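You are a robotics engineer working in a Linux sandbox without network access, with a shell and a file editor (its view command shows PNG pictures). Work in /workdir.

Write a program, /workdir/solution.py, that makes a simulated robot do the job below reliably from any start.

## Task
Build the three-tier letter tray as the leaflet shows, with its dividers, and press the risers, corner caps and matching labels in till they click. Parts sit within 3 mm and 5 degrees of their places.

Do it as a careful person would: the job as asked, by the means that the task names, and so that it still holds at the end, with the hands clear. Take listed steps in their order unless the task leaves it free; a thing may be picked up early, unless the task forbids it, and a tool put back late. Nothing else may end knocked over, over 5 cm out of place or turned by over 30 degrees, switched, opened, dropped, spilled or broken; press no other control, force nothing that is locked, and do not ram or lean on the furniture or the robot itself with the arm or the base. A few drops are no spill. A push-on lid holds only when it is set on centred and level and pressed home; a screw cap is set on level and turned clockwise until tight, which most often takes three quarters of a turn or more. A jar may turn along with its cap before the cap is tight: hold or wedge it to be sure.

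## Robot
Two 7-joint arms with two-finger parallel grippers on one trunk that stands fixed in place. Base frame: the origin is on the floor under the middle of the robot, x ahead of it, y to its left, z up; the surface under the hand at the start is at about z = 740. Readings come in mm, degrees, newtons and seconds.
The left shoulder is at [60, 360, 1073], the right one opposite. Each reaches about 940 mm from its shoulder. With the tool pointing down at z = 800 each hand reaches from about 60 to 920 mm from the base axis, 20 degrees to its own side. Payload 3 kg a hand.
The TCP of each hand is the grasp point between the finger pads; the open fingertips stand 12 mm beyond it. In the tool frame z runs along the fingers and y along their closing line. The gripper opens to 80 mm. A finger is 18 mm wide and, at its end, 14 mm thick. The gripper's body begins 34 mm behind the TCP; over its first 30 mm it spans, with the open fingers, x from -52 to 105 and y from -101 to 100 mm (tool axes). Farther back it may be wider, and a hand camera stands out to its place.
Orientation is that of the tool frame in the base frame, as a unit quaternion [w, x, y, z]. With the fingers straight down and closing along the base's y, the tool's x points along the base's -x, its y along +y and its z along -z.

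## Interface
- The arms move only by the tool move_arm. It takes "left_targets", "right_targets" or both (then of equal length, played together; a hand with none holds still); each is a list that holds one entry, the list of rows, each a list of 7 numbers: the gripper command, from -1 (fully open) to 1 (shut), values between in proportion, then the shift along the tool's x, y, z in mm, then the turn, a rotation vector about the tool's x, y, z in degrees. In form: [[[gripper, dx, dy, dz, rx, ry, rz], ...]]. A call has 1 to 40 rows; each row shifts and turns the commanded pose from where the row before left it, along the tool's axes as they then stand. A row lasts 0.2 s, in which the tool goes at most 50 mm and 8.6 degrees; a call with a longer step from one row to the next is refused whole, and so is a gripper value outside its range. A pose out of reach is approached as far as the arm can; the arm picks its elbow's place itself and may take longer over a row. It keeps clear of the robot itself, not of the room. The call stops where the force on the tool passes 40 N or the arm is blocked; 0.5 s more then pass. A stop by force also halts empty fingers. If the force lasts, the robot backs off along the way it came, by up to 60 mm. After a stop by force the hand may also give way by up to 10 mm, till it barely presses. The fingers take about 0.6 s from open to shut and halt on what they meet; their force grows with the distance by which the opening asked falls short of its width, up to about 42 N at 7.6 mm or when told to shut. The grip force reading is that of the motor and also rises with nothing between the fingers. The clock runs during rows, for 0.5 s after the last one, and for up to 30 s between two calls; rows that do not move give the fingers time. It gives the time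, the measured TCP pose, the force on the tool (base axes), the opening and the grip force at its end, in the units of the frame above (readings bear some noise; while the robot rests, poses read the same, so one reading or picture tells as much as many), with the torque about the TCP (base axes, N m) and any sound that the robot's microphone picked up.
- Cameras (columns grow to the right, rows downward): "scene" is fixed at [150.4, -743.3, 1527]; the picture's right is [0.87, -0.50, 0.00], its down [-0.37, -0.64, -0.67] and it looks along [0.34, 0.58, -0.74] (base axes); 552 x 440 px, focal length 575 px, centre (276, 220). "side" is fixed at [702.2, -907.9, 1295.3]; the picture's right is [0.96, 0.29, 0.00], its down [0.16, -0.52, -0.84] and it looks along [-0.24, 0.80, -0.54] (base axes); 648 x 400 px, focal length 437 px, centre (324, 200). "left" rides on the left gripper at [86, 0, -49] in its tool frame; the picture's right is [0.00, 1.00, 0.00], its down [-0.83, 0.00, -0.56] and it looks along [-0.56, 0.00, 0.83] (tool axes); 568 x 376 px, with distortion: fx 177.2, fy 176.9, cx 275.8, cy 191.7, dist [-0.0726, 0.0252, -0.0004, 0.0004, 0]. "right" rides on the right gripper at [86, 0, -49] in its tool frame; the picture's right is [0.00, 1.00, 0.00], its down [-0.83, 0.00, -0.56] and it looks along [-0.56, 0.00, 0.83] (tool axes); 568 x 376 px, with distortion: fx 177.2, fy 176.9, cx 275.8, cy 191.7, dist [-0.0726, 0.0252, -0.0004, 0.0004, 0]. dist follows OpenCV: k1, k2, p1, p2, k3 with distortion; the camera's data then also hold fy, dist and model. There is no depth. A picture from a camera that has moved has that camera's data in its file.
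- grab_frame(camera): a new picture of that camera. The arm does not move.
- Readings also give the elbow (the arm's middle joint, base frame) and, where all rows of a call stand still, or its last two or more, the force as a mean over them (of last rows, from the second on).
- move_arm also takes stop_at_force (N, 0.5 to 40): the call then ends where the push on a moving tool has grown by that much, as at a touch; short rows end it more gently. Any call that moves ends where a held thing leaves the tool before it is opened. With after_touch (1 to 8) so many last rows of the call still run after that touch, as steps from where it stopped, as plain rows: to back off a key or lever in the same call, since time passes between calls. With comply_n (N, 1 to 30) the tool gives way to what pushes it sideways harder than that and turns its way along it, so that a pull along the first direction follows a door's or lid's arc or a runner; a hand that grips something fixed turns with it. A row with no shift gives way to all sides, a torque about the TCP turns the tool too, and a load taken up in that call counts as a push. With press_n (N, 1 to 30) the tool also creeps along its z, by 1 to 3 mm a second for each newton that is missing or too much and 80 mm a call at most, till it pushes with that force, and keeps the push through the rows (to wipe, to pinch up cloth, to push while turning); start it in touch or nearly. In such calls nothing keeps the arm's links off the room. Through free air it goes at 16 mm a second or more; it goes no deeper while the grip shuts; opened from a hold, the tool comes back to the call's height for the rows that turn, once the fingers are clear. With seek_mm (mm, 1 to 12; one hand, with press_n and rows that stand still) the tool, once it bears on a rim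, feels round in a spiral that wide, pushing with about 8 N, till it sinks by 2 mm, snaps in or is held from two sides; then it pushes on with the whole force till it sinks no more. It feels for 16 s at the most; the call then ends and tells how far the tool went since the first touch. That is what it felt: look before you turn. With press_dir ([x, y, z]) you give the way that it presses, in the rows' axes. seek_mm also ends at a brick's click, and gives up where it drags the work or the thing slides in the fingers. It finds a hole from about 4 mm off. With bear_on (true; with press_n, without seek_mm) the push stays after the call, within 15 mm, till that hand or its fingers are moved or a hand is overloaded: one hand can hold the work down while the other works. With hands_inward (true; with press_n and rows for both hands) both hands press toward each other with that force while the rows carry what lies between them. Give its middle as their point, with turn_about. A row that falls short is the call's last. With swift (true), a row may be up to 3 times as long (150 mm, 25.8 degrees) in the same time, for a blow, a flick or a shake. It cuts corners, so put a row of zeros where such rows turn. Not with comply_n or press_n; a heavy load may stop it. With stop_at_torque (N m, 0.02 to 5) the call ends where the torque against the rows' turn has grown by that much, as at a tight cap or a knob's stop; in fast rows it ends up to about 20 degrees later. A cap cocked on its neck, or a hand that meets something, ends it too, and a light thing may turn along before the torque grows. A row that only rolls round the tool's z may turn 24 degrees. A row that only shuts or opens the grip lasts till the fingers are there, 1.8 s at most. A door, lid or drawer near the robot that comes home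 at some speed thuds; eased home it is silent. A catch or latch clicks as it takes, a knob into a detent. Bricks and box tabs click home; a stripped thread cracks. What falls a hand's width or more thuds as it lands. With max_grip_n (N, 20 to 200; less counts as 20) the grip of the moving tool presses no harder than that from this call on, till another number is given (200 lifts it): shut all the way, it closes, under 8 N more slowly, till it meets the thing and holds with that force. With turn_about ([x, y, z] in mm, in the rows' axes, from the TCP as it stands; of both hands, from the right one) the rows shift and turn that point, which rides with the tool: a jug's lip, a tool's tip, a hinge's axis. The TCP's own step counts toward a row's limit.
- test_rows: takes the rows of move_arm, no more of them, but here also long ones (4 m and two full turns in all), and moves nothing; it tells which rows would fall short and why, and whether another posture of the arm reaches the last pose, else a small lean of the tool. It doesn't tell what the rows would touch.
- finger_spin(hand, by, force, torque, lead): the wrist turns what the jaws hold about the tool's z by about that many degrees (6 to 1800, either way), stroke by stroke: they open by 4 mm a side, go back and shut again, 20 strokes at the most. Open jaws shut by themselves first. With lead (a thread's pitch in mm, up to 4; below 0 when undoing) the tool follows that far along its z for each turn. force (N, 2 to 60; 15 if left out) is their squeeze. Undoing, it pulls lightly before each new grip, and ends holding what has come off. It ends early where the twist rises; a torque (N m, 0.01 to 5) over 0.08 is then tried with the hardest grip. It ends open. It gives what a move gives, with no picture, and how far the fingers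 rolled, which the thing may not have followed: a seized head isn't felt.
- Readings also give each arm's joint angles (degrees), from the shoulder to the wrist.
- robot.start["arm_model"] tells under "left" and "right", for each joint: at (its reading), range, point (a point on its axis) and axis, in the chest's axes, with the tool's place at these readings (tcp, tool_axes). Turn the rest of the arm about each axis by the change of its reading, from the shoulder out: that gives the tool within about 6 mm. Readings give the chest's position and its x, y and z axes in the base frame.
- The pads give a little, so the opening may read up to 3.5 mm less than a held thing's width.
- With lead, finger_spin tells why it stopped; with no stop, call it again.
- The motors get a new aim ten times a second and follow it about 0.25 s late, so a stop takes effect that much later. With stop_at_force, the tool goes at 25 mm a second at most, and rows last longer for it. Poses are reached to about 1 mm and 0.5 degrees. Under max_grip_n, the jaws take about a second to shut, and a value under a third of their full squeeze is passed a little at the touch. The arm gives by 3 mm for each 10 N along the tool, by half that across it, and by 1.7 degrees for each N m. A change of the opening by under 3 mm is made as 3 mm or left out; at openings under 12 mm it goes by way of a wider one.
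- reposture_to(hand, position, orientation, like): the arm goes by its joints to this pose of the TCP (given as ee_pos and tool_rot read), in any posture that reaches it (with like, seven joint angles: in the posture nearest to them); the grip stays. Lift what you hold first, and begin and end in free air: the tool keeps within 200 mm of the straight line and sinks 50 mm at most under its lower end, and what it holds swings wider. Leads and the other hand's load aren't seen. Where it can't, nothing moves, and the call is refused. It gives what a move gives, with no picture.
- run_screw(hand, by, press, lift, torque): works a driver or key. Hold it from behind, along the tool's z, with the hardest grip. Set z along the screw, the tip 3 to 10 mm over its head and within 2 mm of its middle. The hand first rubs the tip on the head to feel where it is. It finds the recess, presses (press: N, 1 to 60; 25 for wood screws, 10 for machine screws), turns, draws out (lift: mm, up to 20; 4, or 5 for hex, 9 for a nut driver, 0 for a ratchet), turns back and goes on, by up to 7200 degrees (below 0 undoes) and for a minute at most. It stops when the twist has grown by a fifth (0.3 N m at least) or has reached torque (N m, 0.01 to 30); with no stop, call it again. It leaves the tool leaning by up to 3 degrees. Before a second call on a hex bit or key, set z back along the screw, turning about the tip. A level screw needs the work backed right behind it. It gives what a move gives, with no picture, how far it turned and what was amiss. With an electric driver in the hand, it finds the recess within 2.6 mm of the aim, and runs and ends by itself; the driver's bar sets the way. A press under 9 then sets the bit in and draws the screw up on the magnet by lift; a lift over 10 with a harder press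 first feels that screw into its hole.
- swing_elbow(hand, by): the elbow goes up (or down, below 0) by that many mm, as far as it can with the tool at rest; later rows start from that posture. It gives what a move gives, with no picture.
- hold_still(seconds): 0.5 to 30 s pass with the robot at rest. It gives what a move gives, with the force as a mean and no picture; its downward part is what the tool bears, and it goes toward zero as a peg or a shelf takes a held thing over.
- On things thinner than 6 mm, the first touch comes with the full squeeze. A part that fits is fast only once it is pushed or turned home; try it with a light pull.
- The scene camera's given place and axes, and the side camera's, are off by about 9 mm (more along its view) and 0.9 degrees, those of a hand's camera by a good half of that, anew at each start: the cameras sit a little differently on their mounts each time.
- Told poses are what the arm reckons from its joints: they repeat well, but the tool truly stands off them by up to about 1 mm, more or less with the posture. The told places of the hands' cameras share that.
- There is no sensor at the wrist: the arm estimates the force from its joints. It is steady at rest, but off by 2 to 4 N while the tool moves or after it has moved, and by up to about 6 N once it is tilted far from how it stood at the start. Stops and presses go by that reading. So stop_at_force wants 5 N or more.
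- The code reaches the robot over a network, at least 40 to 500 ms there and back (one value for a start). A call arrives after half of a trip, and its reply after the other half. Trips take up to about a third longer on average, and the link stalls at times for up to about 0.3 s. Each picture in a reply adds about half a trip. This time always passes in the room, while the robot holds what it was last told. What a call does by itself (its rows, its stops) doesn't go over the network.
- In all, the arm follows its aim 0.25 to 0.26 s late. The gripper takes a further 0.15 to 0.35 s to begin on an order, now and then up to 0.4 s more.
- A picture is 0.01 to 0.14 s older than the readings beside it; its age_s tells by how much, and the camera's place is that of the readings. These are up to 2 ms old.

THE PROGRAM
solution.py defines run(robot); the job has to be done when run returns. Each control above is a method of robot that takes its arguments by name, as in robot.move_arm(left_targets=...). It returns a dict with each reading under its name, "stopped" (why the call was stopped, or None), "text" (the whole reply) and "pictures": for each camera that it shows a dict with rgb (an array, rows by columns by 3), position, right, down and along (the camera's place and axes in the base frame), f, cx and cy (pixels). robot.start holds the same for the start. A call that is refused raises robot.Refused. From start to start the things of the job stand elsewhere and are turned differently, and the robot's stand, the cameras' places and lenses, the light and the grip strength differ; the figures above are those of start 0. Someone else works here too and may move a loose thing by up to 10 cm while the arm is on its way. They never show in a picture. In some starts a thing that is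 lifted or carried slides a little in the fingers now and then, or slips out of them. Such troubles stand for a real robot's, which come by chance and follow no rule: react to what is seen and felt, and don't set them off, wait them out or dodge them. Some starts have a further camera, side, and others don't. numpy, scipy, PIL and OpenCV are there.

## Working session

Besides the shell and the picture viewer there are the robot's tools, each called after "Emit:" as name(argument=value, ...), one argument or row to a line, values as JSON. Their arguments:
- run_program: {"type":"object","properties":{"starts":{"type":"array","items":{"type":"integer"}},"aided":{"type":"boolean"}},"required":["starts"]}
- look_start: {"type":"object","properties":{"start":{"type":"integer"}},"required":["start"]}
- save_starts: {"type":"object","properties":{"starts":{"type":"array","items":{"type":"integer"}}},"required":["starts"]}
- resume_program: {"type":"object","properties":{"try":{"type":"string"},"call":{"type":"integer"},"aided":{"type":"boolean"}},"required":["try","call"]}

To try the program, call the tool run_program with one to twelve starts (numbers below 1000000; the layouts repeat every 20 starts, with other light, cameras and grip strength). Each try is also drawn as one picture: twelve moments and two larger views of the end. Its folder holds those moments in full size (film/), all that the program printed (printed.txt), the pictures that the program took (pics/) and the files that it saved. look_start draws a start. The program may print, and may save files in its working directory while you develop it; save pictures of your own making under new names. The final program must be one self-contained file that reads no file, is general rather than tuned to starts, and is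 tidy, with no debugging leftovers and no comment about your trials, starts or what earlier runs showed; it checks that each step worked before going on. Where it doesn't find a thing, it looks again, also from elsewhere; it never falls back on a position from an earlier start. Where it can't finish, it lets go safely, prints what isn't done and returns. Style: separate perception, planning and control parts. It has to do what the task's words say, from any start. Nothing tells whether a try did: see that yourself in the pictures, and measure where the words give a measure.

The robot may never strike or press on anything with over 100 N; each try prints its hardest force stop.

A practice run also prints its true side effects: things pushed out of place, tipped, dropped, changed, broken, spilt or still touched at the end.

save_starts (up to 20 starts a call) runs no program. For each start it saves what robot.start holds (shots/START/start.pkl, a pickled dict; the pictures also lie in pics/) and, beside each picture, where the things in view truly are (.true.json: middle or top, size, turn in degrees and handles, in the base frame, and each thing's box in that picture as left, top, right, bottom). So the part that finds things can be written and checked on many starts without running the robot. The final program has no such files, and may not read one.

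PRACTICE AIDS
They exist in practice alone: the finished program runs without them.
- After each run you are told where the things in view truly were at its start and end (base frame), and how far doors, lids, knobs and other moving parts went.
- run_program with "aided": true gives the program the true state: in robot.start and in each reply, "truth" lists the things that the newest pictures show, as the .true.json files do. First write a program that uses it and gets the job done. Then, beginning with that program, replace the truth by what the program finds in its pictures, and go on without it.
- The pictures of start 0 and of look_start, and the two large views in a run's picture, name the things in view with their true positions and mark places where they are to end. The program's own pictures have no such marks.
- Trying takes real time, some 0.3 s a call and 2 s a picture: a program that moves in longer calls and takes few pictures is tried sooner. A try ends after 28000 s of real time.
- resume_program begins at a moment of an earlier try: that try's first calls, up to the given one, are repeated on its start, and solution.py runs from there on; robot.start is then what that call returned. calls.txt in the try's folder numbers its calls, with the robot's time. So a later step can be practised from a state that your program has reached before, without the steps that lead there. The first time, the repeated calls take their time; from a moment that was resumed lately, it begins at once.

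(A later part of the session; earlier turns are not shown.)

```bash
cd /workdir && sed -n 1,330p src/30_scene.py
```

```text
TABLE_MIDDLE, TABLE_REACH = (520.0, 0.0), (250.0, 600.0)
STANDING = (5, 5, 0.05, 0.1, 0.1, 2)        # how far the guess for a thing that rests at a known height may be off
INVENTORY = {"teal tray": (TRAY, 1), "orange tray": (TRAY, 1), "cream tray": (RIBBED_TRAY, 1), "rack": (RACK, 2),
             "teal label": (LABEL, 1), "orange label": (LABEL, 1), "cream label": (LABEL, 1), "riser": (RISER, 8),
             "cap": (CAP, 4), "divider": (DIVIDER, 2), "leaflet": (LEAFLET, 1), "table edge": (TABLE_EDGE, 1)}
SMALL = (RISER, CAP, LABEL, DIVIDER)


class Scene:
    """What is known of the things on the table."""

    def __init__(self):
        self.things = []
        self.bare = []              # spots on the table where nothing unknown lies

    def add(self, name, local, parent=None):
        self.things.append(Thing(name, INVENTORY[name][0], local, parent))
        return self.things[-1]

    def all(self, name):
        return [thing for thing in self.things if thing.name.endswith(name)]

    def __getitem__(self, name):
        return self.all(name)[0]

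    def copy(self):
        other = Scene()
        other.things = [copy.copy(thing) for thing in self.things]
        for thing in other.things:
            if thing.parent in self.things:
                thing.parent = other.things[self.things.index(thing.parent)]
        return other

    def missing(self):
        return [name for name, (_, count) in INVENTORY.items() for _ in range(count - len(self.all(name)))]

    def spare(self, name):
        return [thing for thing in self.all(name) if not thing.fitted]

    def strays(self):
        """The small parts that are in no rack and no seat."""
        return [t for t in self.things if t.parent is None and t.shape in SMALL]

    def stack(self):
        """The trays that are in the letter tray, from the bottom up."""
        return [thing for thing in self.family(self["teal tray"]) if thing.shape in TRAYS]

    def family(self, thing):
        """A thing with all that stands in it."""
        return [thing] + [t for child in self.things if child.parent is thing for t in self.family(child)]

    def apart_from(self, *things):
        return [(t.shape, t.pose) for t in self.things if t not in things]

    def over_table(self, point):
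        return apply(inv(self["table edge"].pose), point)[0] > 0

    def floor_under(self, point, falling=None):
        """The height at which something that falls at this point comes to rest."""
        floors = [TABLE_Z]
        for thing in self.all("tray") + self.all("rack"):
            box = thing.shape.boxes[0]
            if thing is not falling and (np.abs(apply(inv(thing.pose), (*point[:2], TABLE_Z))[:2]) < box[:2, 1]).all():
                floors.append(thing.pose[2, 3] + box[2, 1])
        return max(floors)


def best_views(views, shape, where, count):
    """The views that show most of a shape from closest by."""
    points = apply(where, shape.skin[::1 + len(shape.skin) // 40])
    merits = [view.sees(points).mean() ** 2 / norm(view.camera[:3, 3] - points.mean(0)) for view in views]
    return [views[i] for i in np.argsort(merits)[::-1][:count] if merits[i] > 0]


def colour_at(views, points):
    return np.median(np.vstack([view.colours(points) for view in views]), axis=0)


def warmth(rgb):
    """How much redder than blue a colour is, on a log scale that brightness does not change."""
    return np.log((np.maximum(rgb[..., 0], 0) + 8) / (np.maximum(rgb[..., 2], 0) + 8))


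def colour_name(rgb):
    return "teal" if rgb[0] < 0.75 * rgb[1] else "orange" if warmth(rgb) > 0.8 else "cream"


def search_table(shape, z, turn, views, count):
    """Fits of a shape that stands anywhere on the table, each with its views, best first and no two alike."""
    guess = pose((*TABLE_MIDDLE, z))
    top = shape.edges.only(shape.edges.point[:, 2] > -1)
    found = []
    for place in sweep([(level_edges(top.moved(guess), 150), views)], guess, TABLE_REACH, turn, 5.0, count):
        near = best_views(views, shape, place, 3)
        if near:
            found.append((locate([(shape, SELF)], place, near, 10, 4, (5, 5, 1.5, 0.15, 0.15, 2)), near))
    found.sort(key=lambda entry: -entry[0].merit)
    return [(fit, near) for i, (fit, near) in enumerate(found)
            if fit.score > 0.5 and all(norm(fit.pose[:2, 3] - f.pose[:2, 3]) > 170 for f, _ in found[:i])]


def find_trays(scene, views):
    for fit, near in search_table(TRAY, TABLE_Z, 180, views, 10):
        floor = apply(fit.pose, [(x, y, TRAY_FLOOR) for x in (-40, 0, 40) for y in (-60, 0, 60)])
        colour = colour_name(colour_at(near, floor))
        if not scene.all(colour + " tray"):
            scene.add(colour + " tray", levelled(fit.pose, TABLE_Z + TEAL_FEET * (colour == "teal")))


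def find_racks(scene, views):
    for fit, near in search_table(RACK, TABLE_Z + RACK_SIZE[2], 90, views, 8):
        place = levelled(fit.pose, TABLE_Z + RACK_SIZE[2])
        known = scene.all("tray") + scene.all("rack")
        if len(scene.all("rack")) < 2 and all(norm(t.pose[:2, 3] - place[:2, 3]) > 120 for t in known):
            scene.add("rack", place)


def agreement(views, group, others=()):
    """The share of a group's visible edges that the views confirm."""
    matches = [match_group(view, group, others, 2) for view in views]
    return sum(m.agreeing for m in matches) / max(sum(m.share.sum() for m in matches), 5.0)


def stands_at(scene, shape, where, views, least=0.42):
    """Whether the views show a part of this shape in just this place. Seen edge on, an empty slot looks like a plate."""
    eyes = apply(inv(where), [view.camera[:3, 3] for view in views])
    oblique = [view for view, eye in zip(views, eyes) if shape in (RISER, CAP) or abs(eye[1]) > 0.15 * norm(eye)]
    return any(Fit([(shape, SELF)], where, [view], (1.5, 1.5, 1, 0.5, 0.5, 0.5), FINE,
                   [(t.shape, t.pose) for t in scene.all("rack") + scene.all("tray")]).merit > least
               for view in best_views(oblique or views, shape, where, 2))


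def rack_seats(row):
    """What a rack with its holes in this row has seats for, and where."""
    return ([(RISER if x < 50 else CAP, pose((x, row, 0))) for x in RACK_HOLES]
            + [(DIVIDER, pose((RACK_DIVIDER, -row, -RACK_DEPTH)))]
            + [(LABEL, pose((x, -row, -RACK_DEPTH))) for x in RACK_LABELS])


def empty_seats(scene, rack):
    return [(shape, seat) for shape, seat in rack_seats(rack.row)
            if all(norm(t.local[:3, 3] - seat[:3, 3]) > 10 for t in scene.family(rack)[1:])]


def find_rack_contents(scene, rack, views):
    """Tell which way round a rack stands, and which of its seats hold a riser, a divider or a label."""
    near = best_views(views, RACK, rack.pose, 4)
    if len(scene.family(rack)) == 1:
        ways = itertools.product((rack.pose, rack.pose @ pose(yaw=180)), (-RACK_ROW, RACK_ROW))
        rack.pose, rack.row = max(ways, key=lambda way: agreement(
            near, [(shape, way[0] @ seat) for shape, seat in rack_seats(way[1]) if shape is not CAP], [(RACK, way[0])]))
    for shape, seat in empty_seats(scene, rack):
        where = rack.pose @ seat
        if shape is LABEL and stands_at(scene, shape, where, near):
            scene.add(label_name(where, best_views(near, shape, where, 2)), seat, rack)
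        elif shape in (RISER, DIVIDER) and stands_at(scene, shape, where, near):
            scene.add("riser" if shape is RISER else "divider", seat, rack)


def find_leaflet(scene, views):
    middle = np.mean([rack.pose[:2, 3] for rack in scene.all("rack")], axis=0)
    guess = pose((middle[0] + 260, middle[1], TABLE_Z)) @ twist([0, 0, 0, 0, LEAFLET_LEAN, 0])
    near = best_views(views, LEAFLET, guess, 6)
    low = LEAFLET.edges.point[:, 2] < 2
    sides = LEAFLET.edges.only(np.flatnonzero(~low)[::3])
    fits = [Fit([(LEAFLET, SELF)], place @ pose(shift), near, (10, 10, 1, 0.1, 1, 2), COARSE)
            for place in sweep([(LEAFLET.edges.only(low).moved(guess), near)], guess, (110, 240), 35, 4.0, 6)
            for shift in best_shifts([(view, sides.moved(place), place) for view in near], (0, 200, 0), 3.0, 2)]
    best = max(fits, key=lambda fit: fit.merit)
    if best.score > 0.6:
        scene.add("leaflet", best.pose)


def find_table_edge(scene, views):
    guess = pose((260, 0, TABLE_Z))
    edges = level_edges(TABLE_EDGE.edges.moved(guess), 100)
    scene.add("table edge", sweep([(edges, [view]) for view in views], guess, (80, 1), 3, 3.0, 1)[0])


def masked_mean(values, mask, radii, cell):
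    """The mean of the unmasked values in a ring about each cell, and the share of the ring that is unmasked."""
    reach = int(radii[1] / cell)
    distance = cell * np.hypot(*np.mgrid[-reach:reach + 1, -reach:reach + 1])
    ring = ((distance >= radii[0]) & (distance <= radii[1])).astype(np.float32)
    share, total = (cv2.filter2D(a.astype(np.float32), -1, ring / ring.sum()) for a in (mask, values * mask))
    return total / np.maximum(share, 1e-3), share


def brown_spots(scene, views, middle, reach, count, cell=2.0):
    """Places that the views show as a small spot of warmer colour than what is around it, clearest first."""
    blockers = [(t.shape, t.pose, 2.0) for t in scene.things if t.shape not in (RACK, RISER, CAP)]
    xs, ys = (np.arange(m - r, m + r + 1, cell) for m, r in zip(middle, np.broadcast_to(reach, 2)))
    grid = np.stack(np.meshgrid(xs, ys, middle[2:], indexing="ij"), -1)[:, :, 0]
    total, weight = np.zeros(grid.shape[:2]), np.full(grid.shape[:2], 0.02)
    for view in views:
        eye = view.camera[:3, 3]
        distance = norm(grid - eye)
        seen = distance < 480
        behind = grid + (grid - eye) * 10 / (eye[2] - grid[..., 2:])
        seen[seen] = view.sees(behind[seen], blockers, hand_margin=3)
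        warm = np.minimum(warmth(view.sample(view.project(grid))), 1.2)
        inner, inner_share = masked_mean(warm, seen, (0, 6.5), cell)
        outer, outer_share = masked_mean(warm, seen, (14, 20), cell)
        trust = (inner_share > 0.7) * (outer_share > 0.3) * (250 / distance) ** 4
        total += trust * (inner - outer)
        weight += trust
    contrast = total / weight
    peaks = highest_peaks(contrast * (contrast == maximum_filter(contrast, int(16 / cell))), count)
    return [grid[tuple(peak)] for peak in peaks if contrast[tuple(peak)] > 0.35 and scene.over_table(grid[tuple(peak)])
            and all(norm(cap.middle - grid[tuple(peak)]) > 18 for cap in scene.all("cap"))]


def refit(scene, thing, views, reach=8.0, support=0):
    """Whether a thing, with all that stands in it, is near its known pose. If so, that pose is brought up to date."""
    family, frame = scene.family(thing), pose(thing.pose[:3, 3])
    members = [(t.shape, inv(frame) @ t.pose) for t in family]
    if thing.shape is RACK:
        members += [(HOLE, inv(frame) @ thing.pose @ seat) for shape, seat in empty_seats(scene, thing)
                    if shape in (RISER, CAP)]
    fit = locate(members, frame, views, reach, 3.0, STANDING, scene.apart_from(*family))
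    found = fit.score > 0.5 and fit.support > support
    if found:
        thing.root.pose = levelled(fit.pose, frame[2, 3]) @ inv(frame) @ thing.root.pose
    return found


def find_moved(scene, thing, views):
    """Whether a tray or a rack is found within a hand's length of its known pose."""
    root, start = thing.root, thing.root.pose
    on_root = inv(start) @ thing.pose
    edges = level_edges(thing.shape.edges.moved(thing.pose), 150)
    for place in sweep([(edges, views)], thing.pose, 130, 90 if thing.shape in TRAYS else 45, 4.0, 6):
        root.pose = place @ inv(on_root)
        if refit(scene, thing, views, support=150):
            return True
    root.pose = start
    return False


def calibrate_on(scene, views):
    """Refine a camera's mount from the trays and racks that several of its views show."""
    things = scene.all("tray") + scene.all("rack")
    heights = [thing.pose[2, 3] for thing in things]
    sightings = [(thing, [view for view in views if norm(view.camera[:3, 3] - thing.pose[:3, 3]) < 450
                          and view.sees(apply(thing.pose, thing.shape.skin[::20])).mean() > 0.6]) for thing in things]
    mount, score = calibrate(views, [sighting for sighting in sightings if len(sighting[1]) > 1])
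    for thing, z in zip(things, heights):
        thing.pose = levelled(thing.pose, z)
    return mount, score


def between_pads(shape, held):
    local = apply(held, shape.skin)
    return ((np.abs(local[:, :2]) < (PAD_X + 2, 30)).all(1) & (local[:, 2] < PAD_TIP)).any()


def fit_in_hand(part, guess, view, others, play):
    """Fit a held part near a guess, which may be off by play: mm across and along the sight, and degrees."""
    x, _, z = apply(inv(view.tool) @ guess, part.shape.middle) - view.mount[:3, 3]
    frame = view.tool @ pitched(np.degrees(np.arctan2(x, z)))
    frame[:3, 3] = part.parent.pose[:3, 3]
    fit = Fit([(part.shape, inv(frame) @ guess)], frame, [view], play, FINE, others)
    return fit, fit.pose @ inv(frame) @ guess


def at_likely_distance(part, where, view):
    """One view hardly tells how far off a small part is: it has stayed near where it was, or has slid straight down."""
    if part.shape not in (RISER, CAP, LABEL):
        return where
    pinched = (inv(part.local) @ PINCH)[:3, 3]
    moved = apply(where, pinched) - apply(part.pose, pinched)
    sight = apply(where, part.shape.middle) - view.camera[:3, 3]
    weights = np.array([1, 1, 0.05 if norm(np.cross(moved, sight)) > 1.5 * norm(sight) else 1])
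    return shifted(where, -sight * (moved @ (weights * sight)) / (sight @ (weights * sight)))


def refit_held(scene, part, view):
    """Whether a part shows in the fingers, and where. The pads leave it free to slide down and to turn between them."""
    others = scene.apart_from(part)
    aside, sag = 0.5 if part.shape is LABEL else 0.2, 3.0 if part.shape in TRAYS else 0.5
    best, where = fit_in_hand(part, part.pose, view, others, (
        1, aside, 1 if part.shape is DIVIDER else 2, sag, 0.3 if part.shape in (CAP, LABEL) else 1.5, 0.2))
    to_beat = 1.15 * best.merit
    plumb = view.tool @ pitched(np.degrees(np.arctan2(-view.tool[2, 0], -view.tool[2, 2])))
    for turn in (0, -6, 6, -12, 12, -20, 20, -30, 30, -42, 42, -55, 55):
        if best.score > (0.8 if abs(turn) < 30 else 0.55):
            break
        slid = shifted(view.tool, 18 * plumb[:3, 2]) @ PINCH @ pitched(turn) @ inv(PINCH) @ part.local
        edges = visible_edges(view, [(part.shape, slid)], ())
        edges = edges.only(slice(None, None, 1 + len(edges.point) // 80))
        for shift in best_shifts([(view, edges, plumb)], (3, 0, 22), 1.0, 2 if turn else 4):
            guess = shifted(slid, plumb[:3, :3] @ shift)
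            if between_pads(part.shape, inv(view.tool) @ guess):
                fit, found = fit_in_hand(part, guess, view, others, (1, aside, 1, sag, 2 if turn else 0.5, 0.3))
                merit = fit.merit * (0.9 - abs(turn) / 250 if turn else 1)
                if merit > to_beat:
                    best, where, to_beat = fit, found, merit
    if best.score > 0.5:
        part.pose = at_likely_distance(part, where, view)
    return best.score > 0.5


class BrownPatch:
    """The part of a picture round a cap, split into what is brown and what is not."""

    ZOOM, HALF = 3, 36
    HULLS = [np.vstack([Edges.ring((0, 0, z), r - 0.2, step=r / 4).point for z, r in profile])
             for profile in (CAP.profile[1:4], CAP.profile[4:-1])]

    def __init__(self, view, near, others):
        self.view, self.corner = view, view.project(near) - self.HALF
        steps = np.arange(2 * self.HALF * self.ZOOM) / self.ZOOM
        pixels = self.corner + np.stack(np.meshgrid(steps, steps), -1)
        colours = cv2.GaussianBlur(view.sample(pixels), (0, 0), 1.5)
        coarse = pixels[1::self.ZOOM, 1::self.ZOOM]
        at_cap, beyond = (view.on_level(coarse.reshape(-1, 2), z) for z in (near[2], near[2] - 12))
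        open_to_view = (view.sees(at_cap, [(s, p, 0.5) for s, p in others]) & (norm(at_cap - near) < 24)
                        & view.sees(beyond, [(s, p, 1.5) for s, p in others if s not in (RACK, RISER, LEAFLET)]))
        self.valid = np.kron(open_to_view.reshape(coarse.shape[:2]), np.ones((self.ZOOM, self.ZOOM), bool))
        warm = warmth(colours)
        plain, brown = np.percentile(warm[self.valid], (35, 95)) if self.valid.any() else (0, 0)
        self.brown = self.valid & (warm > plain + max(0.25, 0.6 * (brown - plain)))

    def overlap(self, where):
        """How many cells are both brown and covered by a cap at this pose, and how many are either."""
        drawn = np.zeros(self.brown.shape, np.uint8)
        for hull in self.HULLS:
            pixels = (self.view.project(apply(where, hull)) - self.corner) * self.ZOOM
```

```bash
cd /workdir && sed -n 330,524p src/30_scene.py
```

```text
            pixels = (self.view.project(apply(where, hull)) - self.corner) * self.ZOOM
            cv2.fillConvexPoly(drawn, cv2.convexHull(np.rint(16 * pixels).astype(np.int32)), 1, shift=4)
        drawn = (drawn > 0) & self.valid
        return np.count_nonzero(drawn & self.brown), np.count_nonzero(drawn | self.brown)


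def fit_cap(scene, cap, views):
    """How well the views show a stray cap near its known place, by its colour and its edges, and how it rests.

    If it is sure how the cap rests, it can only have rolled, and most likely it has not.
    """
    near, others = np.r_[cap.middle[:2], scene.floor_under(cap.middle) + 10], scene.apart_from(cap)
    patches = [BrownPatch(view, near, others) for view in views]
    seen = [p.view.on_level(p.corner + np.argwhere(p.brown)[:, ::-1] / p.ZOOM, near[2]) for p in patches]
    middle = np.median(np.vstack(seen + [near[None]]), axis=0)[:2]

    def placed(values, rest):
        return shifted(pose(yaw=6 * values[2]) @ rest, (*values[:2], 0))

    def misfit(values, rest):
        both, either = np.sum([patch.overlap(placed(values, rest)) for patch in patches], axis=0)
        return 1 - both / max(either, 500)

    def refined(start, rest):
        rolls = 10 < tilt_of(rest) < 170
        found = minimize(misfit, start, (rest,), "Nelder-Mead", options=dict(
            initial_simplex=start + np.r_[np.zeros((1, 3)), 2 * np.eye(3)], xatol=0.1, fatol=0.002))
        where = placed(found.x * (1, 1, rolls), rest)
        frame = pose(apply(where, CAP.middle))
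        fit = Fit([(CAP, inv(frame) @ where)], frame, views, (1, 1, 0.1, 0.1, 0.1, 8 if rolls else 0.1), FINE, others)
        return (1 - found.fun + fit.score) / 2, fit.pose @ inv(frame) @ where

    results = []
    if cap.sure:
        merit, where = refined(np.r_[cap.middle[:2], 0], shifted(cap.pose, (*-cap.middle[:2], 0)))
        results.append((merit + 0.1, where))
    for tilt in CAP_RESTS:
        if not cap.sure or abs(tilt - tilt_of(cap.pose)) < 10:
            rest = resting(CAP, pitched(tilt), (-3 * np.sin(np.radians(tilt)), 0), scene.floor_under(middle))
            starts = [np.r_[middle, turn / 6] for turn in (range(0, 360, 20) if tilt % 180 else [0])]
            results += [refined(start, rest) for start in sorted(starts, key=lambda values: misfit(values, rest))[:5]]
    return best_of(results)


def find_caps(scene, views):
    """Add the caps that are not known yet: those in the racks' holes, and strays that want a closer look."""
    for spot in brown_spots(scene, views, (*TABLE_MIDDLE, TABLE_Z + 19), (280, 560), 6)[:4 - len(scene.all("cap"))]:
        holes = [(seat, rack) for rack in scene.all("rack") for shape, seat in empty_seats(scene, rack)
                 if shape is CAP and norm((rack.pose @ seat)[:2, 3] - spot[:2]) < 7]
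        scene.add("cap", *(holes[0] if holes else [pose((*spot[:2], TABLE_Z + CAP_PIN))])).sure = bool(holes)


def blind_to_known(scene, views, *but):
    """The views with all that is known left out of them, down to the empty holes and slots of the racks."""
    seats = [(HOLE, rack.pose @ seat) if shape in (RISER, CAP) else (shape, rack.pose @ at_height(seat, -shape.high[2]))
             for rack in scene.all("rack") for shape, seat in empty_seats(scene, rack)]
    return [view.without(scene.apart_from(*but) + seats) for view in views]


def fallen_turns(shape, cell):
    """How a fallen riser, label or divider may be turned: on a face, or on an edge and against something."""
    def angles(first, last, lever):
        return np.linspace(first, last, 1 + int(np.ceil(np.radians(last - first) * lever / (1.6 * cell))))

    if shape is RISER:
        tilts, lever = [pitched(angle) for angle in angles(0, 180, 25)], 25
    else:
        lever, flat = shape.high[0], twist([0, 0, 0, 90, 0, 0])
        tilts = [twist([0, 0, 0, angle, 0, 0]) for angle in angles(0, 90, shape.middle[2])]
        tilts += [pitched(angle) @ flat for angle in angles(0, 90 if shape is LABEL else 30, lever)[1:]]
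    return [pose(yaw=yaw) @ tilt for tilt in tilts for yaw in angles(0, 360, lever)[1:]]


def squared(shape, where):
    """A pose turned the shortest way till the shape would rest on a face, on an end or on its round side."""
    axis = where[:3, np.abs(where[2, :3]).argmax()]
    if shape is RISER and abs(where[2, 2]) < 0.7:
        axis = UP - where[2, 2] * where[:3, 2]
    return nudged(where, [0, 0, 0, *Rotation.align_vectors([UP], [axis * np.sign(axis[2])])[0].as_rotvec(degrees=True)])


def fit_freely(scene, part, views, guess, reaches=(4, 3, 2, 2, 1.5, 1.5)):
    """How well the views show a fallen part near a guess, and its pose. It rests squarely or else leans on something."""
    shape, others = part.shape, scene.apart_from(part)

    def fitted(where, spread, leans):
        frame = pose(apply(where, shape.middle))
        fit = Fit([(shape, inv(frame) @ where)], frame, views, spread, reaches, others)
        where = fit.pose @ inv(frame) @ where
        whole = sum(Match(view, own_edges(view, shape, where), 1.5).share.sum() for view in views)
        gap = min(other.distance(apply(inv(place) @ where, shape.skin)) for other, place in others)
        odd = min(gap, lowest(shape, where) - TABLE_Z) < -3.5 or leans and gap > 4
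        merit = (1.3 * fit.score - 0.3) * np.sqrt(fit.support / max(fit.score, 0.01) / whole)
        return merit * scene.over_table(frame[:3, 3]) * (0.6 if odd else 0.85 if leans else 1), where

    results = [fitted(guess, (4, 4, 3, 6, 6, 6), True)]
    for start in (guess, results[0][1]):
        middle, square = apply(start, shape.middle), squared(shape, start)
        floor = scene.floor_under(middle, part)
        if norm(difference(square, start)) < 15:
            merit, where = fitted(resting(shape, square, middle[:2], floor), (3, 3, 0.5, 0.1, 0.1, 5), False)
            results.append((merit, raised(where, floor - lowest(shape, where))))
    return best_of(results)


def best_of(results):
    return max(results, key=lambda result: result[0])


def fit_fallen(scene, part, views):
    """How well close views show a stray riser, label or divider near its known place, and its pose."""
    shape, blanked = part.shape, blind_to_known(scene, views, part)
    floor, cell = scene.floor_under(part.middle), 3.0 if shape is DIVIDER else 2.0
    heights = (TABLE_Z, TABLE_Z + 14) if floor < TABLE_Z + 20 else (floor, floor + 4)
    guesses = tumble(shape, fallen_turns(shape, cell), blanked, part.middle, 30, heights, cell, 6)
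    merit, where = best_of(fit_freely(scene, part, blanked, guess) for guess in guesses)
    swapped = where @ twist([0, 0, RISER_BODY if shape is RISER else shape.high[2], 0, 180, 0])
    ways = [fit_freely(scene, part, blanked, way) for way in (where, swapped)]
    if shape is LABEL:
        merit, where = max(ways, key=lambda way: way[0] * lettering(way[1], views))
        return merit * (label_name(where, views) == part.name), where
    merit, where = best_of(ways) if shape is RISER else max(ways, key=lambda way: way[1][2, 2] + way[0])
    return merit, where @ pose(yaw=np.degrees(np.arctan2(-where[2, 1], -where[2, 0])) * (shape is RISER))


def lettering(where, views):
    """How much a label's brightness varies along the line where its lettering is if it is this way up."""
    total = 0
    for view in views:
        face = LABEL_SIZE[1] / 2 * np.sign(apply(inv(where), view.camera[:3, 3])[1])
        lines = apply(where, [[(x, face, z) for x in np.arange(-16, 16.1, 0.7)] for z in (16, 18, 20)])
        total += np.log(np.maximum(view.sample(view.project(lines)).sum(2), 1)).std(1).mean()
    return total


def label_name(where, views):
    """Which label it is, by the colour of the bare side that is uppermost."""
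    _, y, z = where[2, :3]
    bare = (0, LABEL_SIZE[2] * (z > 0)) if abs(z) > abs(y) else (LABEL_SIZE[1] / 2 * np.sign(y), 5)
    return colour_name(colour_at(views, apply(where, [(x, *bare) for x in range(-20, 21, 5)]))) + " label"


def find_loose_tray(scene, tray, views):
    """Whether a tray that is not in the stack is found near its known place. It may lie aslant on other things."""
    blanked, slopes = blind_to_known(scene, views, tray), range(-40, 41, 8)
    turns = [twist([0, 0, 0, x, y, 0]) @ pose(yaw=yaw_of(tray.pose) + yaw)
             for x, y, yaw in itertools.product(slopes, slopes, range(-42, 43, 7)) if np.hypot(x, y) < 45]
    guesses = []
    for rough in tumble(tray.shape, turns, blanked, tray.middle, 140, (TABLE_Z, TABLE_Z + 100), 8.0, 2):
        turns = [nudged(rough, [0, 0, 0, *turn]) for turn in itertools.product((-6, -3, 0, 3, 6), repeat=3)]
        guesses += tumble(tray.shape, turns, blanked, apply(rough, tray.shape.middle), 15,
                          lowest(tray.shape, rough) + np.array([-20, 20]), 3.0, 1)
    if find_moved(scene, tray, views):
        guesses.append(tray.pose)
    merit, where = best_of(fit_freely(scene, tray, blanked, guess, COARSE) for guess in guesses)
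    if merit > 0.35:
        tray.pose = where
    return merit > 0.35


def sits_level(scene, tray, view):
    """Whether a tray has come down on all four of its risers."""
    fit = Fit([(tray.shape, SELF)], tray.pose, [view], (2, 2, 4, 3, 3, 1), COARSE, scene.apart_from(tray))
    corners = [(*corner, TRAY_HEIGHT) for corner in CORNERS]
    return fit.score > 0.5 and (apply(fit.pose, corners) - apply(tray.pose, corners))[:, 2].max() < 4


def likely_places(scene, part, views):
    """Poses near which the views suggest that a lost part lies, likeliest first. Most do not go far."""
    stands = [t for t in scene.all("rack") + scene.all("tray") if scene.floor_under(t.middle) > TABLE_Z + 8]
    areas = {round(scene.floor_under(t.middle)): (t.middle[:2] if t.shape in TRAYS else TABLE_MIDDLE,
                                                  130 if t.shape in TRAYS else (250, 300)) for t in stands}
    areas[TABLE_Z + 2] = (TABLE_MIDDLE, (280, 580))
    if part.shape is CAP:
        return [pose(spot) for floor, (middle, reach) in sorted(areas.items(), reverse=True)
                for spot in brown_spots(scene, views, (*middle, floor + 15), reach, 8)
                if abs(scene.floor_under(spot) - floor) < 5]
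    blanked, found = blind_to_known(scene, views, part), []
    for floor, (middle, reach) in areas.items():
        for guess in tumble(part.shape, fallen_turns(part.shape, 4.0), blanked, middle, reach, (floor, floor), 4.0, 12):
            near = best_views(blanked, part.shape, guess, 3)
            if near and abs(scene.floor_under(apply(guess, part.shape.middle)) - floor) < 15:
                found.append(fit_freely(scene, part, near, guess, FINE))
    found.sort(key=lambda result: -result[0] - 0.15 * (norm((result[1] - part.pose)[:2, 3]) < 90))
    middles = [apply(where, part.shape.middle) for _, where in found]
    return [where for i, (_, where) in enumerate(found) if all(norm(middles[i] - m) > 35 for m in middles[:i])]


def bare_spots(scene, views):
    """Places on the table where the views show nothing but known things."""
    xs, ys = np.arange(310.0, 641, 5), np.arange(-520.0, 521, 5)
    busy = np.max([view.edge_grid(xs, ys, TABLE_Z).max(0) for view in blind_to_known(scene, views)], axis=0)
    busy = cv2.blur((busy > 128).astype(np.float32), (15, 15))
    return [np.array([xs[i], ys[j]]) for i in range(6, len(xs) - 6, 4) for j in range(6, len(ys) - 6, 4)
            if busy[i, j] < 0.15]
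```

```bash
cd /workdir && cat src/40_planning.py
```

```text
# ======================================================================== planning

SIDES = {"left": 1, "right": -1}
OPPOSITE = {"left": "right", "right": "left"}
WRIST_RANGE, STEEPEST = 150.0, 55.0
ROOMY = 15.0                # a gap beyond this is as good as any

# The leaflet's steps, part by part: which part goes into which tray, and where.
Step = collections.namedtuple("Step", "name tray seat")


def tier(colour, corner_part):
    """The label goes in after the back corners, whose parts leave room to take it, and before the front ones."""
    corners = [Step(corner_part, colour + " tray", pose((*corner, TRAY_HEIGHT))) for corner in CORNERS]
    return corners[2:] + [Step(colour + " label", colour + " tray", pose((0, POCKET_Y, POCKET_FLOOR)))] + corners[:2]


ON_RISERS = pose((0, 0, TRAY_HEIGHT + RISER_BODY))
STEPS = [*tier("teal", "riser"), Step("orange tray", "teal tray", ON_RISERS),
         *tier("orange", "riser"), Step("cream tray", "orange tray", ON_RISERS),
         *tier("cream", "cap"), *(Step("divider", "cream tray", pose((0, y, SLOT_FLOOR))) for y in SLOT_YS)]


def shoulder(side):
    return np.array([60.0, 360.0 * SIDES[side], 1073.0])


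def wrist_of(tool):
    return tool[:3, 3] - 210 * tool[:3, 2]


def wrist_middle(side, tool):
    """The heading that a tool in this place has when the wrist is in the middle of its range."""
    x, y, _ = wrist_of(tool) - shoulder(side)
    return np.degrees(np.arctan2(y, x)) - 45.0 * SIDES[side]


def wrist_turn(side, tool):
    return wrap(heading(tool) - wrist_middle(side, tool))


def strain(side, tool):
    """How awkward a pose is for an arm: 0 if easy, infinite if out of its range."""
    reach = norm((wrist_of(tool) - shoulder(side))[:2])
    turn = abs(wrist_turn(side, tool))
    across = -tool[1, 3] * SIDES[side]
    if turn > WRIST_RANGE or not 260 < reach < 780 or across > 300:
        return np.inf
    return max(0, turn - 100) / 40 + max(0, reach - 520) / 100 + max(0, 330 - reach) / 50 + max(0, across - 100) / 50


def work_strain(side, tool):
    """The same for a pose in which a part is taken up or pushed home, which goes best with the tool upright."""
    tilt = norm(lean(tool))
    return strain(side, tool) + tilt / 10 if tilt < STEEPEST else np.inf


def between(side, stops, step, turn=8.0):
    """Poses that follow on from the first stop through the others, with the wrist going the way that it can."""
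    spans = [np.r_[t[:3, 3], wrist_middle(side, t) + wrist_turn(side, t), lean(t)] for t in stops]
    poses = []
    for a, b in zip(spans, spans[1:]):
        count = np.ceil(max(norm(b[:3] - a[:3]) / step, (abs(b[3] - a[3]) + norm(b[4:] - a[4:])) / turn, 1e-6))
        poses += [nudged(tool_pose(c[:3], c[3]), [0, 0, 0, *c[4:]]) for c in np.linspace(a, b, int(count) + 1)[1:]]
    return poses


def backed_off(tool, distance):
    return tool @ pose((0, 0, -distance))


def viewpoint(eye, yaw=0.0, pitch=20.0):
    """The tool's pose that puts its camera at eye."""
    tool = tool_pose((0, 0, 0), yaw, pitch)
    return shifted(tool, eye - (tool @ NOMINAL_MOUNT)[:3, 3])


class Obstacles:
    """All that a hand must keep clear of."""

    def __init__(self, placed_shapes):
        points = np.vstack([apply(where, shape.skin) for shape, where in placed_shapes] + [[0, 0, 0]])
        self.points = np.asfortranarray(points[np.argsort(points[:, 2])])
        self.known = {}

    def gap(self, shape, where, beside=False):
        """How far a shape is from the obstacles; with beside, only from those that reach up to it."""
        hull = apply(where, shape.hull)
        low, high, bottom = hull.min(0) - ROOMY - 3, hull.max(0) + ROOMY + 3, hull[:, 2].min()
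        level = self.points[slice(*np.searchsorted(self.points[:, 2], (bottom - 0.7 if beside else low[2], high[2])))]
        x, y, _ = level.T
        local = apply(inv(where), level[(x > low[0]) & (x < high[0]) & (y > low[1]) & (y < high[1])])
        near = ((local > shape.low - ROOMY - 3) & (local < shape.high + ROOMY + 3)).all(1)
        above_table = ROOMY if beside and bottom > TABLE_Z + 0.7 else bottom - TABLE_Z
        return min(shape.distance(local[near]), above_table)

    def hand_gap(self, side, tool, opening):
        """The least gap of the fingers, the hand and the wrist, up to ROOMY."""
        toward = apply(inv(tool), shoulder(side))
        wrist = tool @ pose(yaw=np.degrees(np.arctan2(toward[1], toward[0])))
        gap = ROOMY
        for shape, where, margin in ((HAND, tool, 2), (fingers(round(opening)), tool, 0), (WRIST, wrist, 2)):
            if gap > 0:
                gap = min(gap, self.gap(shape, where, beside=not margin) - margin)
        return gap

    def cost(self, side, tool, opening):
        """What speaks against bringing a hand straight down to this pose; infinite if it cannot be done."""
        key = (side, round(opening), *np.round(tool[:3].ravel(), 1))
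            cost, gap = work_strain(side, tool), ROOMY
            for height in (0, 15, 40, 80, 140):
                if np.isfinite(cost) and gap > 1:
                    gap = min(gap, self.hand_gap(side, raised(tool, height), opening))
            self.known[key] = cost + tightness(gap)

    def clear_height(self, side, tool, opening):
        """This pose, raised if need be till the hand has room."""
        while self.hand_gap(side, tool, opening) < ROOMY - 3:
            tool = raised(tool, 15)
        return tool

    def route(self, side, start, end, opening, load=None):
        """Stops that lead up from start, across as low as is safe, and down to end. load is (shape, in the tool)."""
        def clear(tool):
            carried = load is None or self.gap(load[0], tool @ load[1]) >= ROOMY - 3
            return carried and self.hand_gap(side, tool, opening) >= ROOMY - 5

        halfway = between(side, [start, end], 20.0)
        halfway = halfway[len(halfway) // 2]
        detour = shifted(halfway, (min(start[0, 3], end[0, 3], 400.0) - halfway[0, 3], 0, 0))
        for z in max(start[2, 3], end[2, 3], TABLE_Z + 75) + np.arange(0, 300, 15):
            for corners in ([start, end], [start, detour, end]):
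                stops = [at_height(corner, z) for corner in corners]
                if all(clear(tool) for tool in between(side, stops, 20.0)[::-1] + stops[:1]):
                    return stops + [end]
        raise Trouble(f"there is no free way for the {side} arm")


def tightness(gap):
    return max(20 / gap - 20 / ROOMY, 0) if gap > 1 else np.inf


# A hold is the tool's pose in a part's own frame, the width that the jaws read there give or take slack, and their
# opening before and after. Only a hold from the top leaves the part free to go into its seat.
Hold = collections.namedtuple("Hold", "tool width slack opening cost from_top")
ALL_ROUND, ALONG, ACROSS, LEANS = range(0, 360, 15), (0, 180), (90, 270), (0, -12, 12, -24, 24)
ON_HEAD, ON_SIDE, ASKEW = [pitched(180)], [pitched(-90)], [pitched(-CAP_RESTS[1])]
ON_FACE, ON_END = ([pose(yaw=turn) @ pitched(-90) for turn in turns] for turns in (ACROSS, ALONG))


def holds(width, tips, yaws, pitches=(0,), spots=((0, 0),), rests=None, cost=0.0):
    """Holds over some spots, with the fingertips down to the height tips, on a part that stands or rests like this."""
    found = []
    for rest, spot, yaw, pitch in itertools.product(rests or [SELF], spots, yaws, pitches):
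        depth = FINGER_TIP * np.cos(np.radians(pitch)) + PAD_X * abs(np.sin(np.radians(pitch)))
        opening = width + (12 if width < 25 else 8)
        tool = rest @ tool_pose((*spot, tips + depth), yaw, pitch)
        found.append(Hold(tool, width, 2.5 if rests else 1.5, opening, cost, not rests))
    return found


def rough_holds(part):
    """Ways to pinch a stray from above however it lies, good only for moving it. The jaws turn it as they shut."""
    found = []
    for yaw in ALL_ROUND:
        frame = pose((*part.middle[:2], 0), yaw)
        x, y, z = apply(inv(frame) @ part.pose, part.shape.wires).T
        for along in max(np.ptp(x) / 2 - PAD_X, 4) * np.array([0, -1, 1]):
            near = np.abs(x - along) < PAD_X + 3
            width, across = np.ptp(y[near]), (y[near].min() + y[near].max()) / 2
            deepest = max(z[near].min() + 1, z.max() - 36)
            for tips in {deepest, max(deepest, z[near].max() - 9)} if width < 68 else ():
                found += holds(width, tips, [0], LEANS + (36, 46), [(along, across)], [inv(part.pose) @ frame],
                               cost=4 + width / 8 + abs(along) / 30 + (tips - deepest) / 5)
    return [hold._replace(slack=hold.width - 1.5) for hold in found]


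TRAY_HOLDS = [hold for x, side in itertools.product((-WALL_X, WALL_X), (-1, 1))
              for hold in holds(2.8, 6, [90 * side], spots=[(x, -12 * side)])]
HOLDS = {
    TRAY: TRAY_HOLDS,
    RIBBED_TRAY: TRAY_HOLDS,
    RISER: (holds(13.1, 14, ALL_ROUND, LEANS) + holds(13.1, -12, ALL_ROUND, rests=ON_HEAD, cost=1)
            + holds(13.1, -5, ALONG, LEANS, [(4, 0)], ON_SIDE)
            + holds(13.1, -5, ALONG, LEANS, [(23, 0), (36, 0)], ON_SIDE, cost=1)
            + holds(60.0, -5, ACROSS, (0,), [(23, -4), (23, 0), (23, 4)], ON_SIDE, cost=3)),
    CAP: (holds(16.7, 2.5, ALL_ROUND, LEANS + (-36, 36))
          + holds(6.3, -7, ALONG, (0,), [(-11, 0)], ON_SIDE, cost=1)
          + holds(6.3, 0.5, ALL_ROUND, rests=ON_HEAD, cost=1)
          + holds(16.7, -9, ALL_ROUND, LEANS, rests=ON_HEAD)
          + holds(16.7, -6, ALONG, LEANS, [(5, 0)], ON_SIDE) + holds(18.0, -6, ACROSS, LEANS, [(2, 0)], ON_SIDE, cost=2)
          + holds(16.7, -5, ALONG, LEANS, [(5, 0)], ASKEW) + holds(18.0, -5, ACROSS, LEANS, [(4, 0)], ASKEW, cost=3)),
    LABEL: (holds(4.1, 13, ALONG, LEANS) + holds(4.1, 13, ALONG, LEANS, [(-10, 0), (10, 0)], cost=2)
            + holds(47.0, 13, ACROSS, cost=8) + holds(47.0, 17, ACROSS, cost=9)
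            + holds(47.0, -1.5, ALONG, (0,), [(2, 0), (6, 0), (14, 0)], ON_FACE)
            + holds(27.0, -1.5, ACROSS, (0,), [(14, 0)], ON_FACE)
            + holds(4.1, -9, ALONG, rests=ON_HEAD) + holds(4.1, 14, ALONG, (0,), [(10, 0)], ON_END)),
    DIVIDER: (holds(2.3, 24, ALONG, LEANS) + holds(2.3, 24, ALONG, (0,), [(-25, 0), (25, 0)], cost=2)
              + holds(37.0, -0.5, ACROSS, (0,), [(19, -58), (19, 0), (19, 58)], ON_FACE)),
}
SYMMETRY = {RISER: ALL_ROUND, CAP: ALL_ROUND, LABEL: ALONG, DIVIDER: ALONG, TRAY: (0,), RIBBED_TRAY: (0,)}


def all_holds(part):
    return HOLDS[part.shape] + (rough_holds(part) if part.parent is None and part.shape in SMALL else [])


# An arm takes a part by a hold and brings it to the pose goal. There the other hand may take it over by a second hold.
Plan = collections.namedtuple("Plan", "cost side hold goal second")


def best_seating(obstacles, side, shape, hold, seat):
    """The best way for a hand to bring what it holds into a seat: its cost, and the part's pose there."""
    best = (np.inf, None)
    for turn in SYMMETRY[shape]:
        where = seat @ pose(yaw=turn)
        if work_strain(side, where @ hold.tool) < best[0]:
            cost = obstacles.cost(side, where @ hold.tool, hold.opening)
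            best = min(best, (cost, where), key=lambda entry: entry[0])
    return best


def ranked_plans(scene, part, usable, go_on):
    """Plans that begin by taking a part up, cheapest first. go_on gives the further cost, the goal and the second hold."""
    obstacles = Obstacles(scene.apart_from(part))
    where, ready = part.pose, []
    options = [(hold.cost + work_strain(side, where @ hold.tool), side, hold) for hold in usable for side in SIDES]
    for least, side, hold in sorted((o for o in options if np.isfinite(o[0])), key=lambda option: option[0]):
        while ready and ready[0].cost <= least:
            yield ready.pop(0)
        cost = hold.cost + obstacles.cost(side, where @ hold.tool, hold.opening)
        if np.isfinite(cost):
            more, goal, second = go_on(obstacles, side, hold)
            if np.isfinite(more):
                ready = sorted(ready + [Plan(cost + more, side, hold, goal, second)], key=lambda plan: plan.cost)
    yield from ready


def direct_plans(scene, part, seat):
    """Plans in which one hand brings a part to its seat."""
    return ranked_plans(scene, part, [hold for hold in HOLDS[part.shape] if hold.from_top],
                        lambda obstacles, side, hold: (*best_seating(obstacles, side, part.shape, hold, seat), None))


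def meeting_pose(side, giver, taker, place):
    """The pose of a part at which two hands on it, each from its own side, lean alike."""
    half = np.arccos(np.clip(giver[:3, 2] @ taker[:3, 2], -1, 1)) / 2
    inward, down = np.array([0, -SIDES[side] * np.sin(half), 0]), -UP * np.cos(half)
    turn, _ = Rotation.align_vectors([down + inward, down - inward, (-1, 0, 1)],
                                     [giver[:3, 2], taker[:3, 2], giver[:3, 0]], [1, 1, 0.001])
    return twist([*place, *turn.as_rotvec(degrees=True)])


def finger_gap(first, second):
    """The least gap between the fingers of two hands that pass a part from one hold to another."""
    offset = inv(first.tool) @ second.tool
    pairs = [(fingers(round(a)), fingers(round(b))) for a, b in (
        (first.width, second.opening), (first.width, second.width), (first.opening, second.width))]
    return min(min(a.distance(apply(offset, b.wires)), b.distance(apply(inv(offset), a.wires))) for a, b in pairs)


def handover_plans(scene, part, seat):
    """Plans for a part that lies on its side or head: one hand turns it up, the other takes it from the top."""
    top = max(apply(thing.pose, thing.shape.high)[2] for thing in scene.things if thing.shape is not LEAFLET)
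    places = [(460, 0, max(top + 100, 920) + rise) for rise in (0, 50)]
    seconds = [hold for hold in HOLDS[part.shape] if hold.from_top and norm(lean(hold.tool)) < 1
               and round(heading(hold.tool)) % 90 == 0]
    seconds += [hold._replace(tool=raised(hold.tool, 6), cost=hold.cost + 1) for hold in seconds if part.shape is not CAP]

    def go_on(obstacles, side, hold):
        best, other = (np.inf, None, None), OPPOSITE[side]
        for place, second in itertools.product(places, seconds):
            goal = meeting_pose(side, hold.tool, second.tool, place)
            giver, taker = goal @ hold.tool, goal @ second.tool
            cost = second.cost + strain(side, giver) + strain(other, taker)
            if cost < best[0]:
                cost += tightness(finger_gap(hold, second)) / 4
            if cost < best[0]:
                cost += tightness(min(Obstacles([(HAND, giver)]).hand_gap(other, taker, second.opening),
                                      obstacles.hand_gap(side, giver, 80), obstacles.hand_gap(other, taker, 80)))
            if cost < best[0]:
                cost += best_seating(obstacles, other, part.shape, second, seat)[0]
                best = min(best, (cost, goal, second), key=lambda entry: entry[0])
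        return best

    passable = [hold for hold in HOLDS[part.shape] if not hold.from_top and norm(lean(part.pose @ hold.tool)) < STEEPEST]
    return ranked_plans(scene, part, [hold for hold in passable if any(finger_gap(hold, s) > 1 for s in seconds)], go_on)


def seating_plans(scene, part, seat):
    return itertools.chain(direct_plans(scene, part, seat), handover_plans(scene, part, seat))


def resting_places(scene, part, turned):
    """Poses in which a part, tilted like this, could rest on the bare table away from the stack, nearest first."""
    obstacles = Obstacles(scene.apart_from(part))
    room = 35 + norm(part.shape.high - part.shape.low) / 2 * (part.shape in SMALL)
    stack, taken = scene["teal tray"].middle[:2], [part.middle[:2]]
    for spot in sorted(scene.bare, key=lambda spot: norm(spot - part.middle[:2])):
        if (norm(spot - stack) > 260 and norm(spot - taken).min() > 40 and scene.floor_under(spot) == TABLE_Z
                and norm(obstacles.points[:, :2] - spot).min() > room):
            taken.append(spot)
            for turn in (0, 90, -90, 180):
                goal = resting(part.shape, pose(yaw=turn) @ turned, spot, TABLE_Z)
                if obstacles.gap(part.shape, raised(goal, 2), beside=True) > ROOMY - 3:
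                    yield goal


def best_setting_down(obstacles, side, hold, goals):
    """The first of some goals at which a hand can set a part down with ease, or else the best: its cost, and that goal."""
    best = (np.inf, None)
    for goal in goals:
        tool = raised(goal @ hold.tool, 2)
        if work_strain(side, tool) < best[0]:
            best = min(best, (obstacles.cost(side, tool, hold.opening), goal), key=lambda entry: entry[0])
        if best[0] < 1 + norm(lean(tool)) / 10:
            break
    return best


def foreseen(scene, part, steps):
    """The scene as it will be when a part is wanted, that part in it, and its seat. Strays are wanted first."""
    future = scene.copy()
    twin = future.things[scene.things.index(part)]
    wanted = [index for index, step in enumerate(steps) if step.name == part.name][0 if part.parent is None else -1]
    for step in steps[:wanted]:
        for other in [thing for thing in future.spare(step.name) if thing is not twin][:1]:
            other.attach(future[step.tray], step.seat)
            other.fitted = True
    return future, twin, future[steps[wanted].tray].pose @ steps[wanted].seat


def shifting_plans(scene, part, steps, anywhere):
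    """Plans that only move a part: to where it can be brought to its seat from when it is wanted, or else anywhere."""
    future, twin, seat = foreseen(scene, part, steps)

    def handy(goal):
        twin.attach(None, goal)
        return any(seating_plans(future, twin, seat))

    places = list(itertools.islice(resting_places(scene, part, part.pose), 28))
    goals = list(itertools.islice(filter(handy, places), 8)) or (places[:8] if anywhere else [])
    return ranked_plans(scene, part, all_holds(part) if goals else [],
                        lambda obstacles, side, hold: (*best_setting_down(obstacles, side, hold, goals), None))


def sliding_plans(scene, part):
    """Plans that slide the stack, by its top tray, just so far off a part that a hand has room to take that part."""
    base, top = scene.stack()[0], scene.stack()[-1]
    around, beside = Obstacles(scene.apart_from(part, *scene.family(base))), apply(part.pose, part.shape.wires)

    def gap(shift):
        return base.shape.distance(apply(inv(shifted(base.pose, shift)), beside))

    def go_on(obstacles, side, hold):
        return work_strain(side, goal @ hold.tool), goal, None

    for length, yaw in itertools.product((20, 40, 65, 95, 130), range(0, 360, 45)):
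        shift = (base.pose @ pose(yaw=yaw))[:3, 0] * length
        way = np.linspace(0, 1, 2 + length // 15)[1:, None] * shift
        if all(around.gap(base.shape, shifted(base.pose, s)) > -0.1 and gap(s) > gap(0 * s) - 1 for s in way):
            future, goal = scene.copy(), shifted(top.pose, shift)
            future["teal tray"].pose = shifted(base.pose, shift)
            twin = future.things[scene.things.index(part)]
            if any(ranked_plans(future, twin, all_holds(part), lambda *_: (0, None, None))):
                yield from ranked_plans(scene, top, HOLDS[top.shape], go_on)


def taking_order(scene, steps):
    """The parts that would do for the next step: strays, those beside the next label, those that the stack will hem in."""
    def effort(*situation):
        return next((plan.cost for plan in direct_plans(*situation)), 100)

    def rank(part):
        return (effort(scene, part, seat) * 1.3 - effort(*foreseen(scene, part, steps))
                + norm(part.middle - seat[:3, 3]) / 300 - 20 * any(norm(part.middle - at) < 65 for at in labels))

    seat, parts = scene[steps[0].tray].pose @ steps[0].seat, scene.spare(steps[0].name)
    labels = [label.middle for step in steps[1:3] for label in scene.spare(step.name) if label.shape is LABEL]
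    return [part for part in parts if part.parent is None] + sorted((p for p in parts if p.parent is not None), key=rank)


def close_viewpoints(scene, part, reachable):
    """Two poses, as (side, tool), from which one arm's camera sees a part from close by and from different sides."""
    obstacles = Obstacles(scene.apart_from())
    size = norm(part.shape.high - part.shape.low)
    points = apply(part.pose, part.shape.wires[::1 + len(part.shape.wires) // 12])
    slopes = (60, 45, 30) if part.shape is CAP else (30, 45)         # from above, a cap's head hides its pin
    options = []
    for yaw, rise, slope in itertools.product(range(0, 360, 30), (0, 25, 55, 95, 150, 220), slopes):
        eye = part.middle + pose(yaw=yaw)[:3, :3] @ (-np.tan(np.radians(slope)), 0, 1) * (65 + size / 2 + rise)
        hidden = np.any([shape.hides(apply(inv(where), eye), apply(inv(where), points), 1)
                         for shape, where in scene.apart_from(part, part.parent)], axis=0).mean()
        tool, cost = viewpoint(eye, yaw, 0), norm(eye - part.middle) / 40 + 10 * hidden + abs(slope - slopes[0]) / 7
        options += [(cost + strain(side, tool), side, tool) for side in SIDES]
    chosen = []
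    for cost, side, tool in sorted(options, key=lambda option: option[0]):
        differs = all(side == s and 55 < abs(wrap(heading(tool) - heading(t))) < 155 for s, t in chosen)
        if len(chosen) < 2 and differs and np.isfinite(cost):
            if obstacles.cost(side, tool, 80) - strain(side, tool) < 1 and reachable(side, tool):
                chosen.append((side, tool))
    return chosen
```

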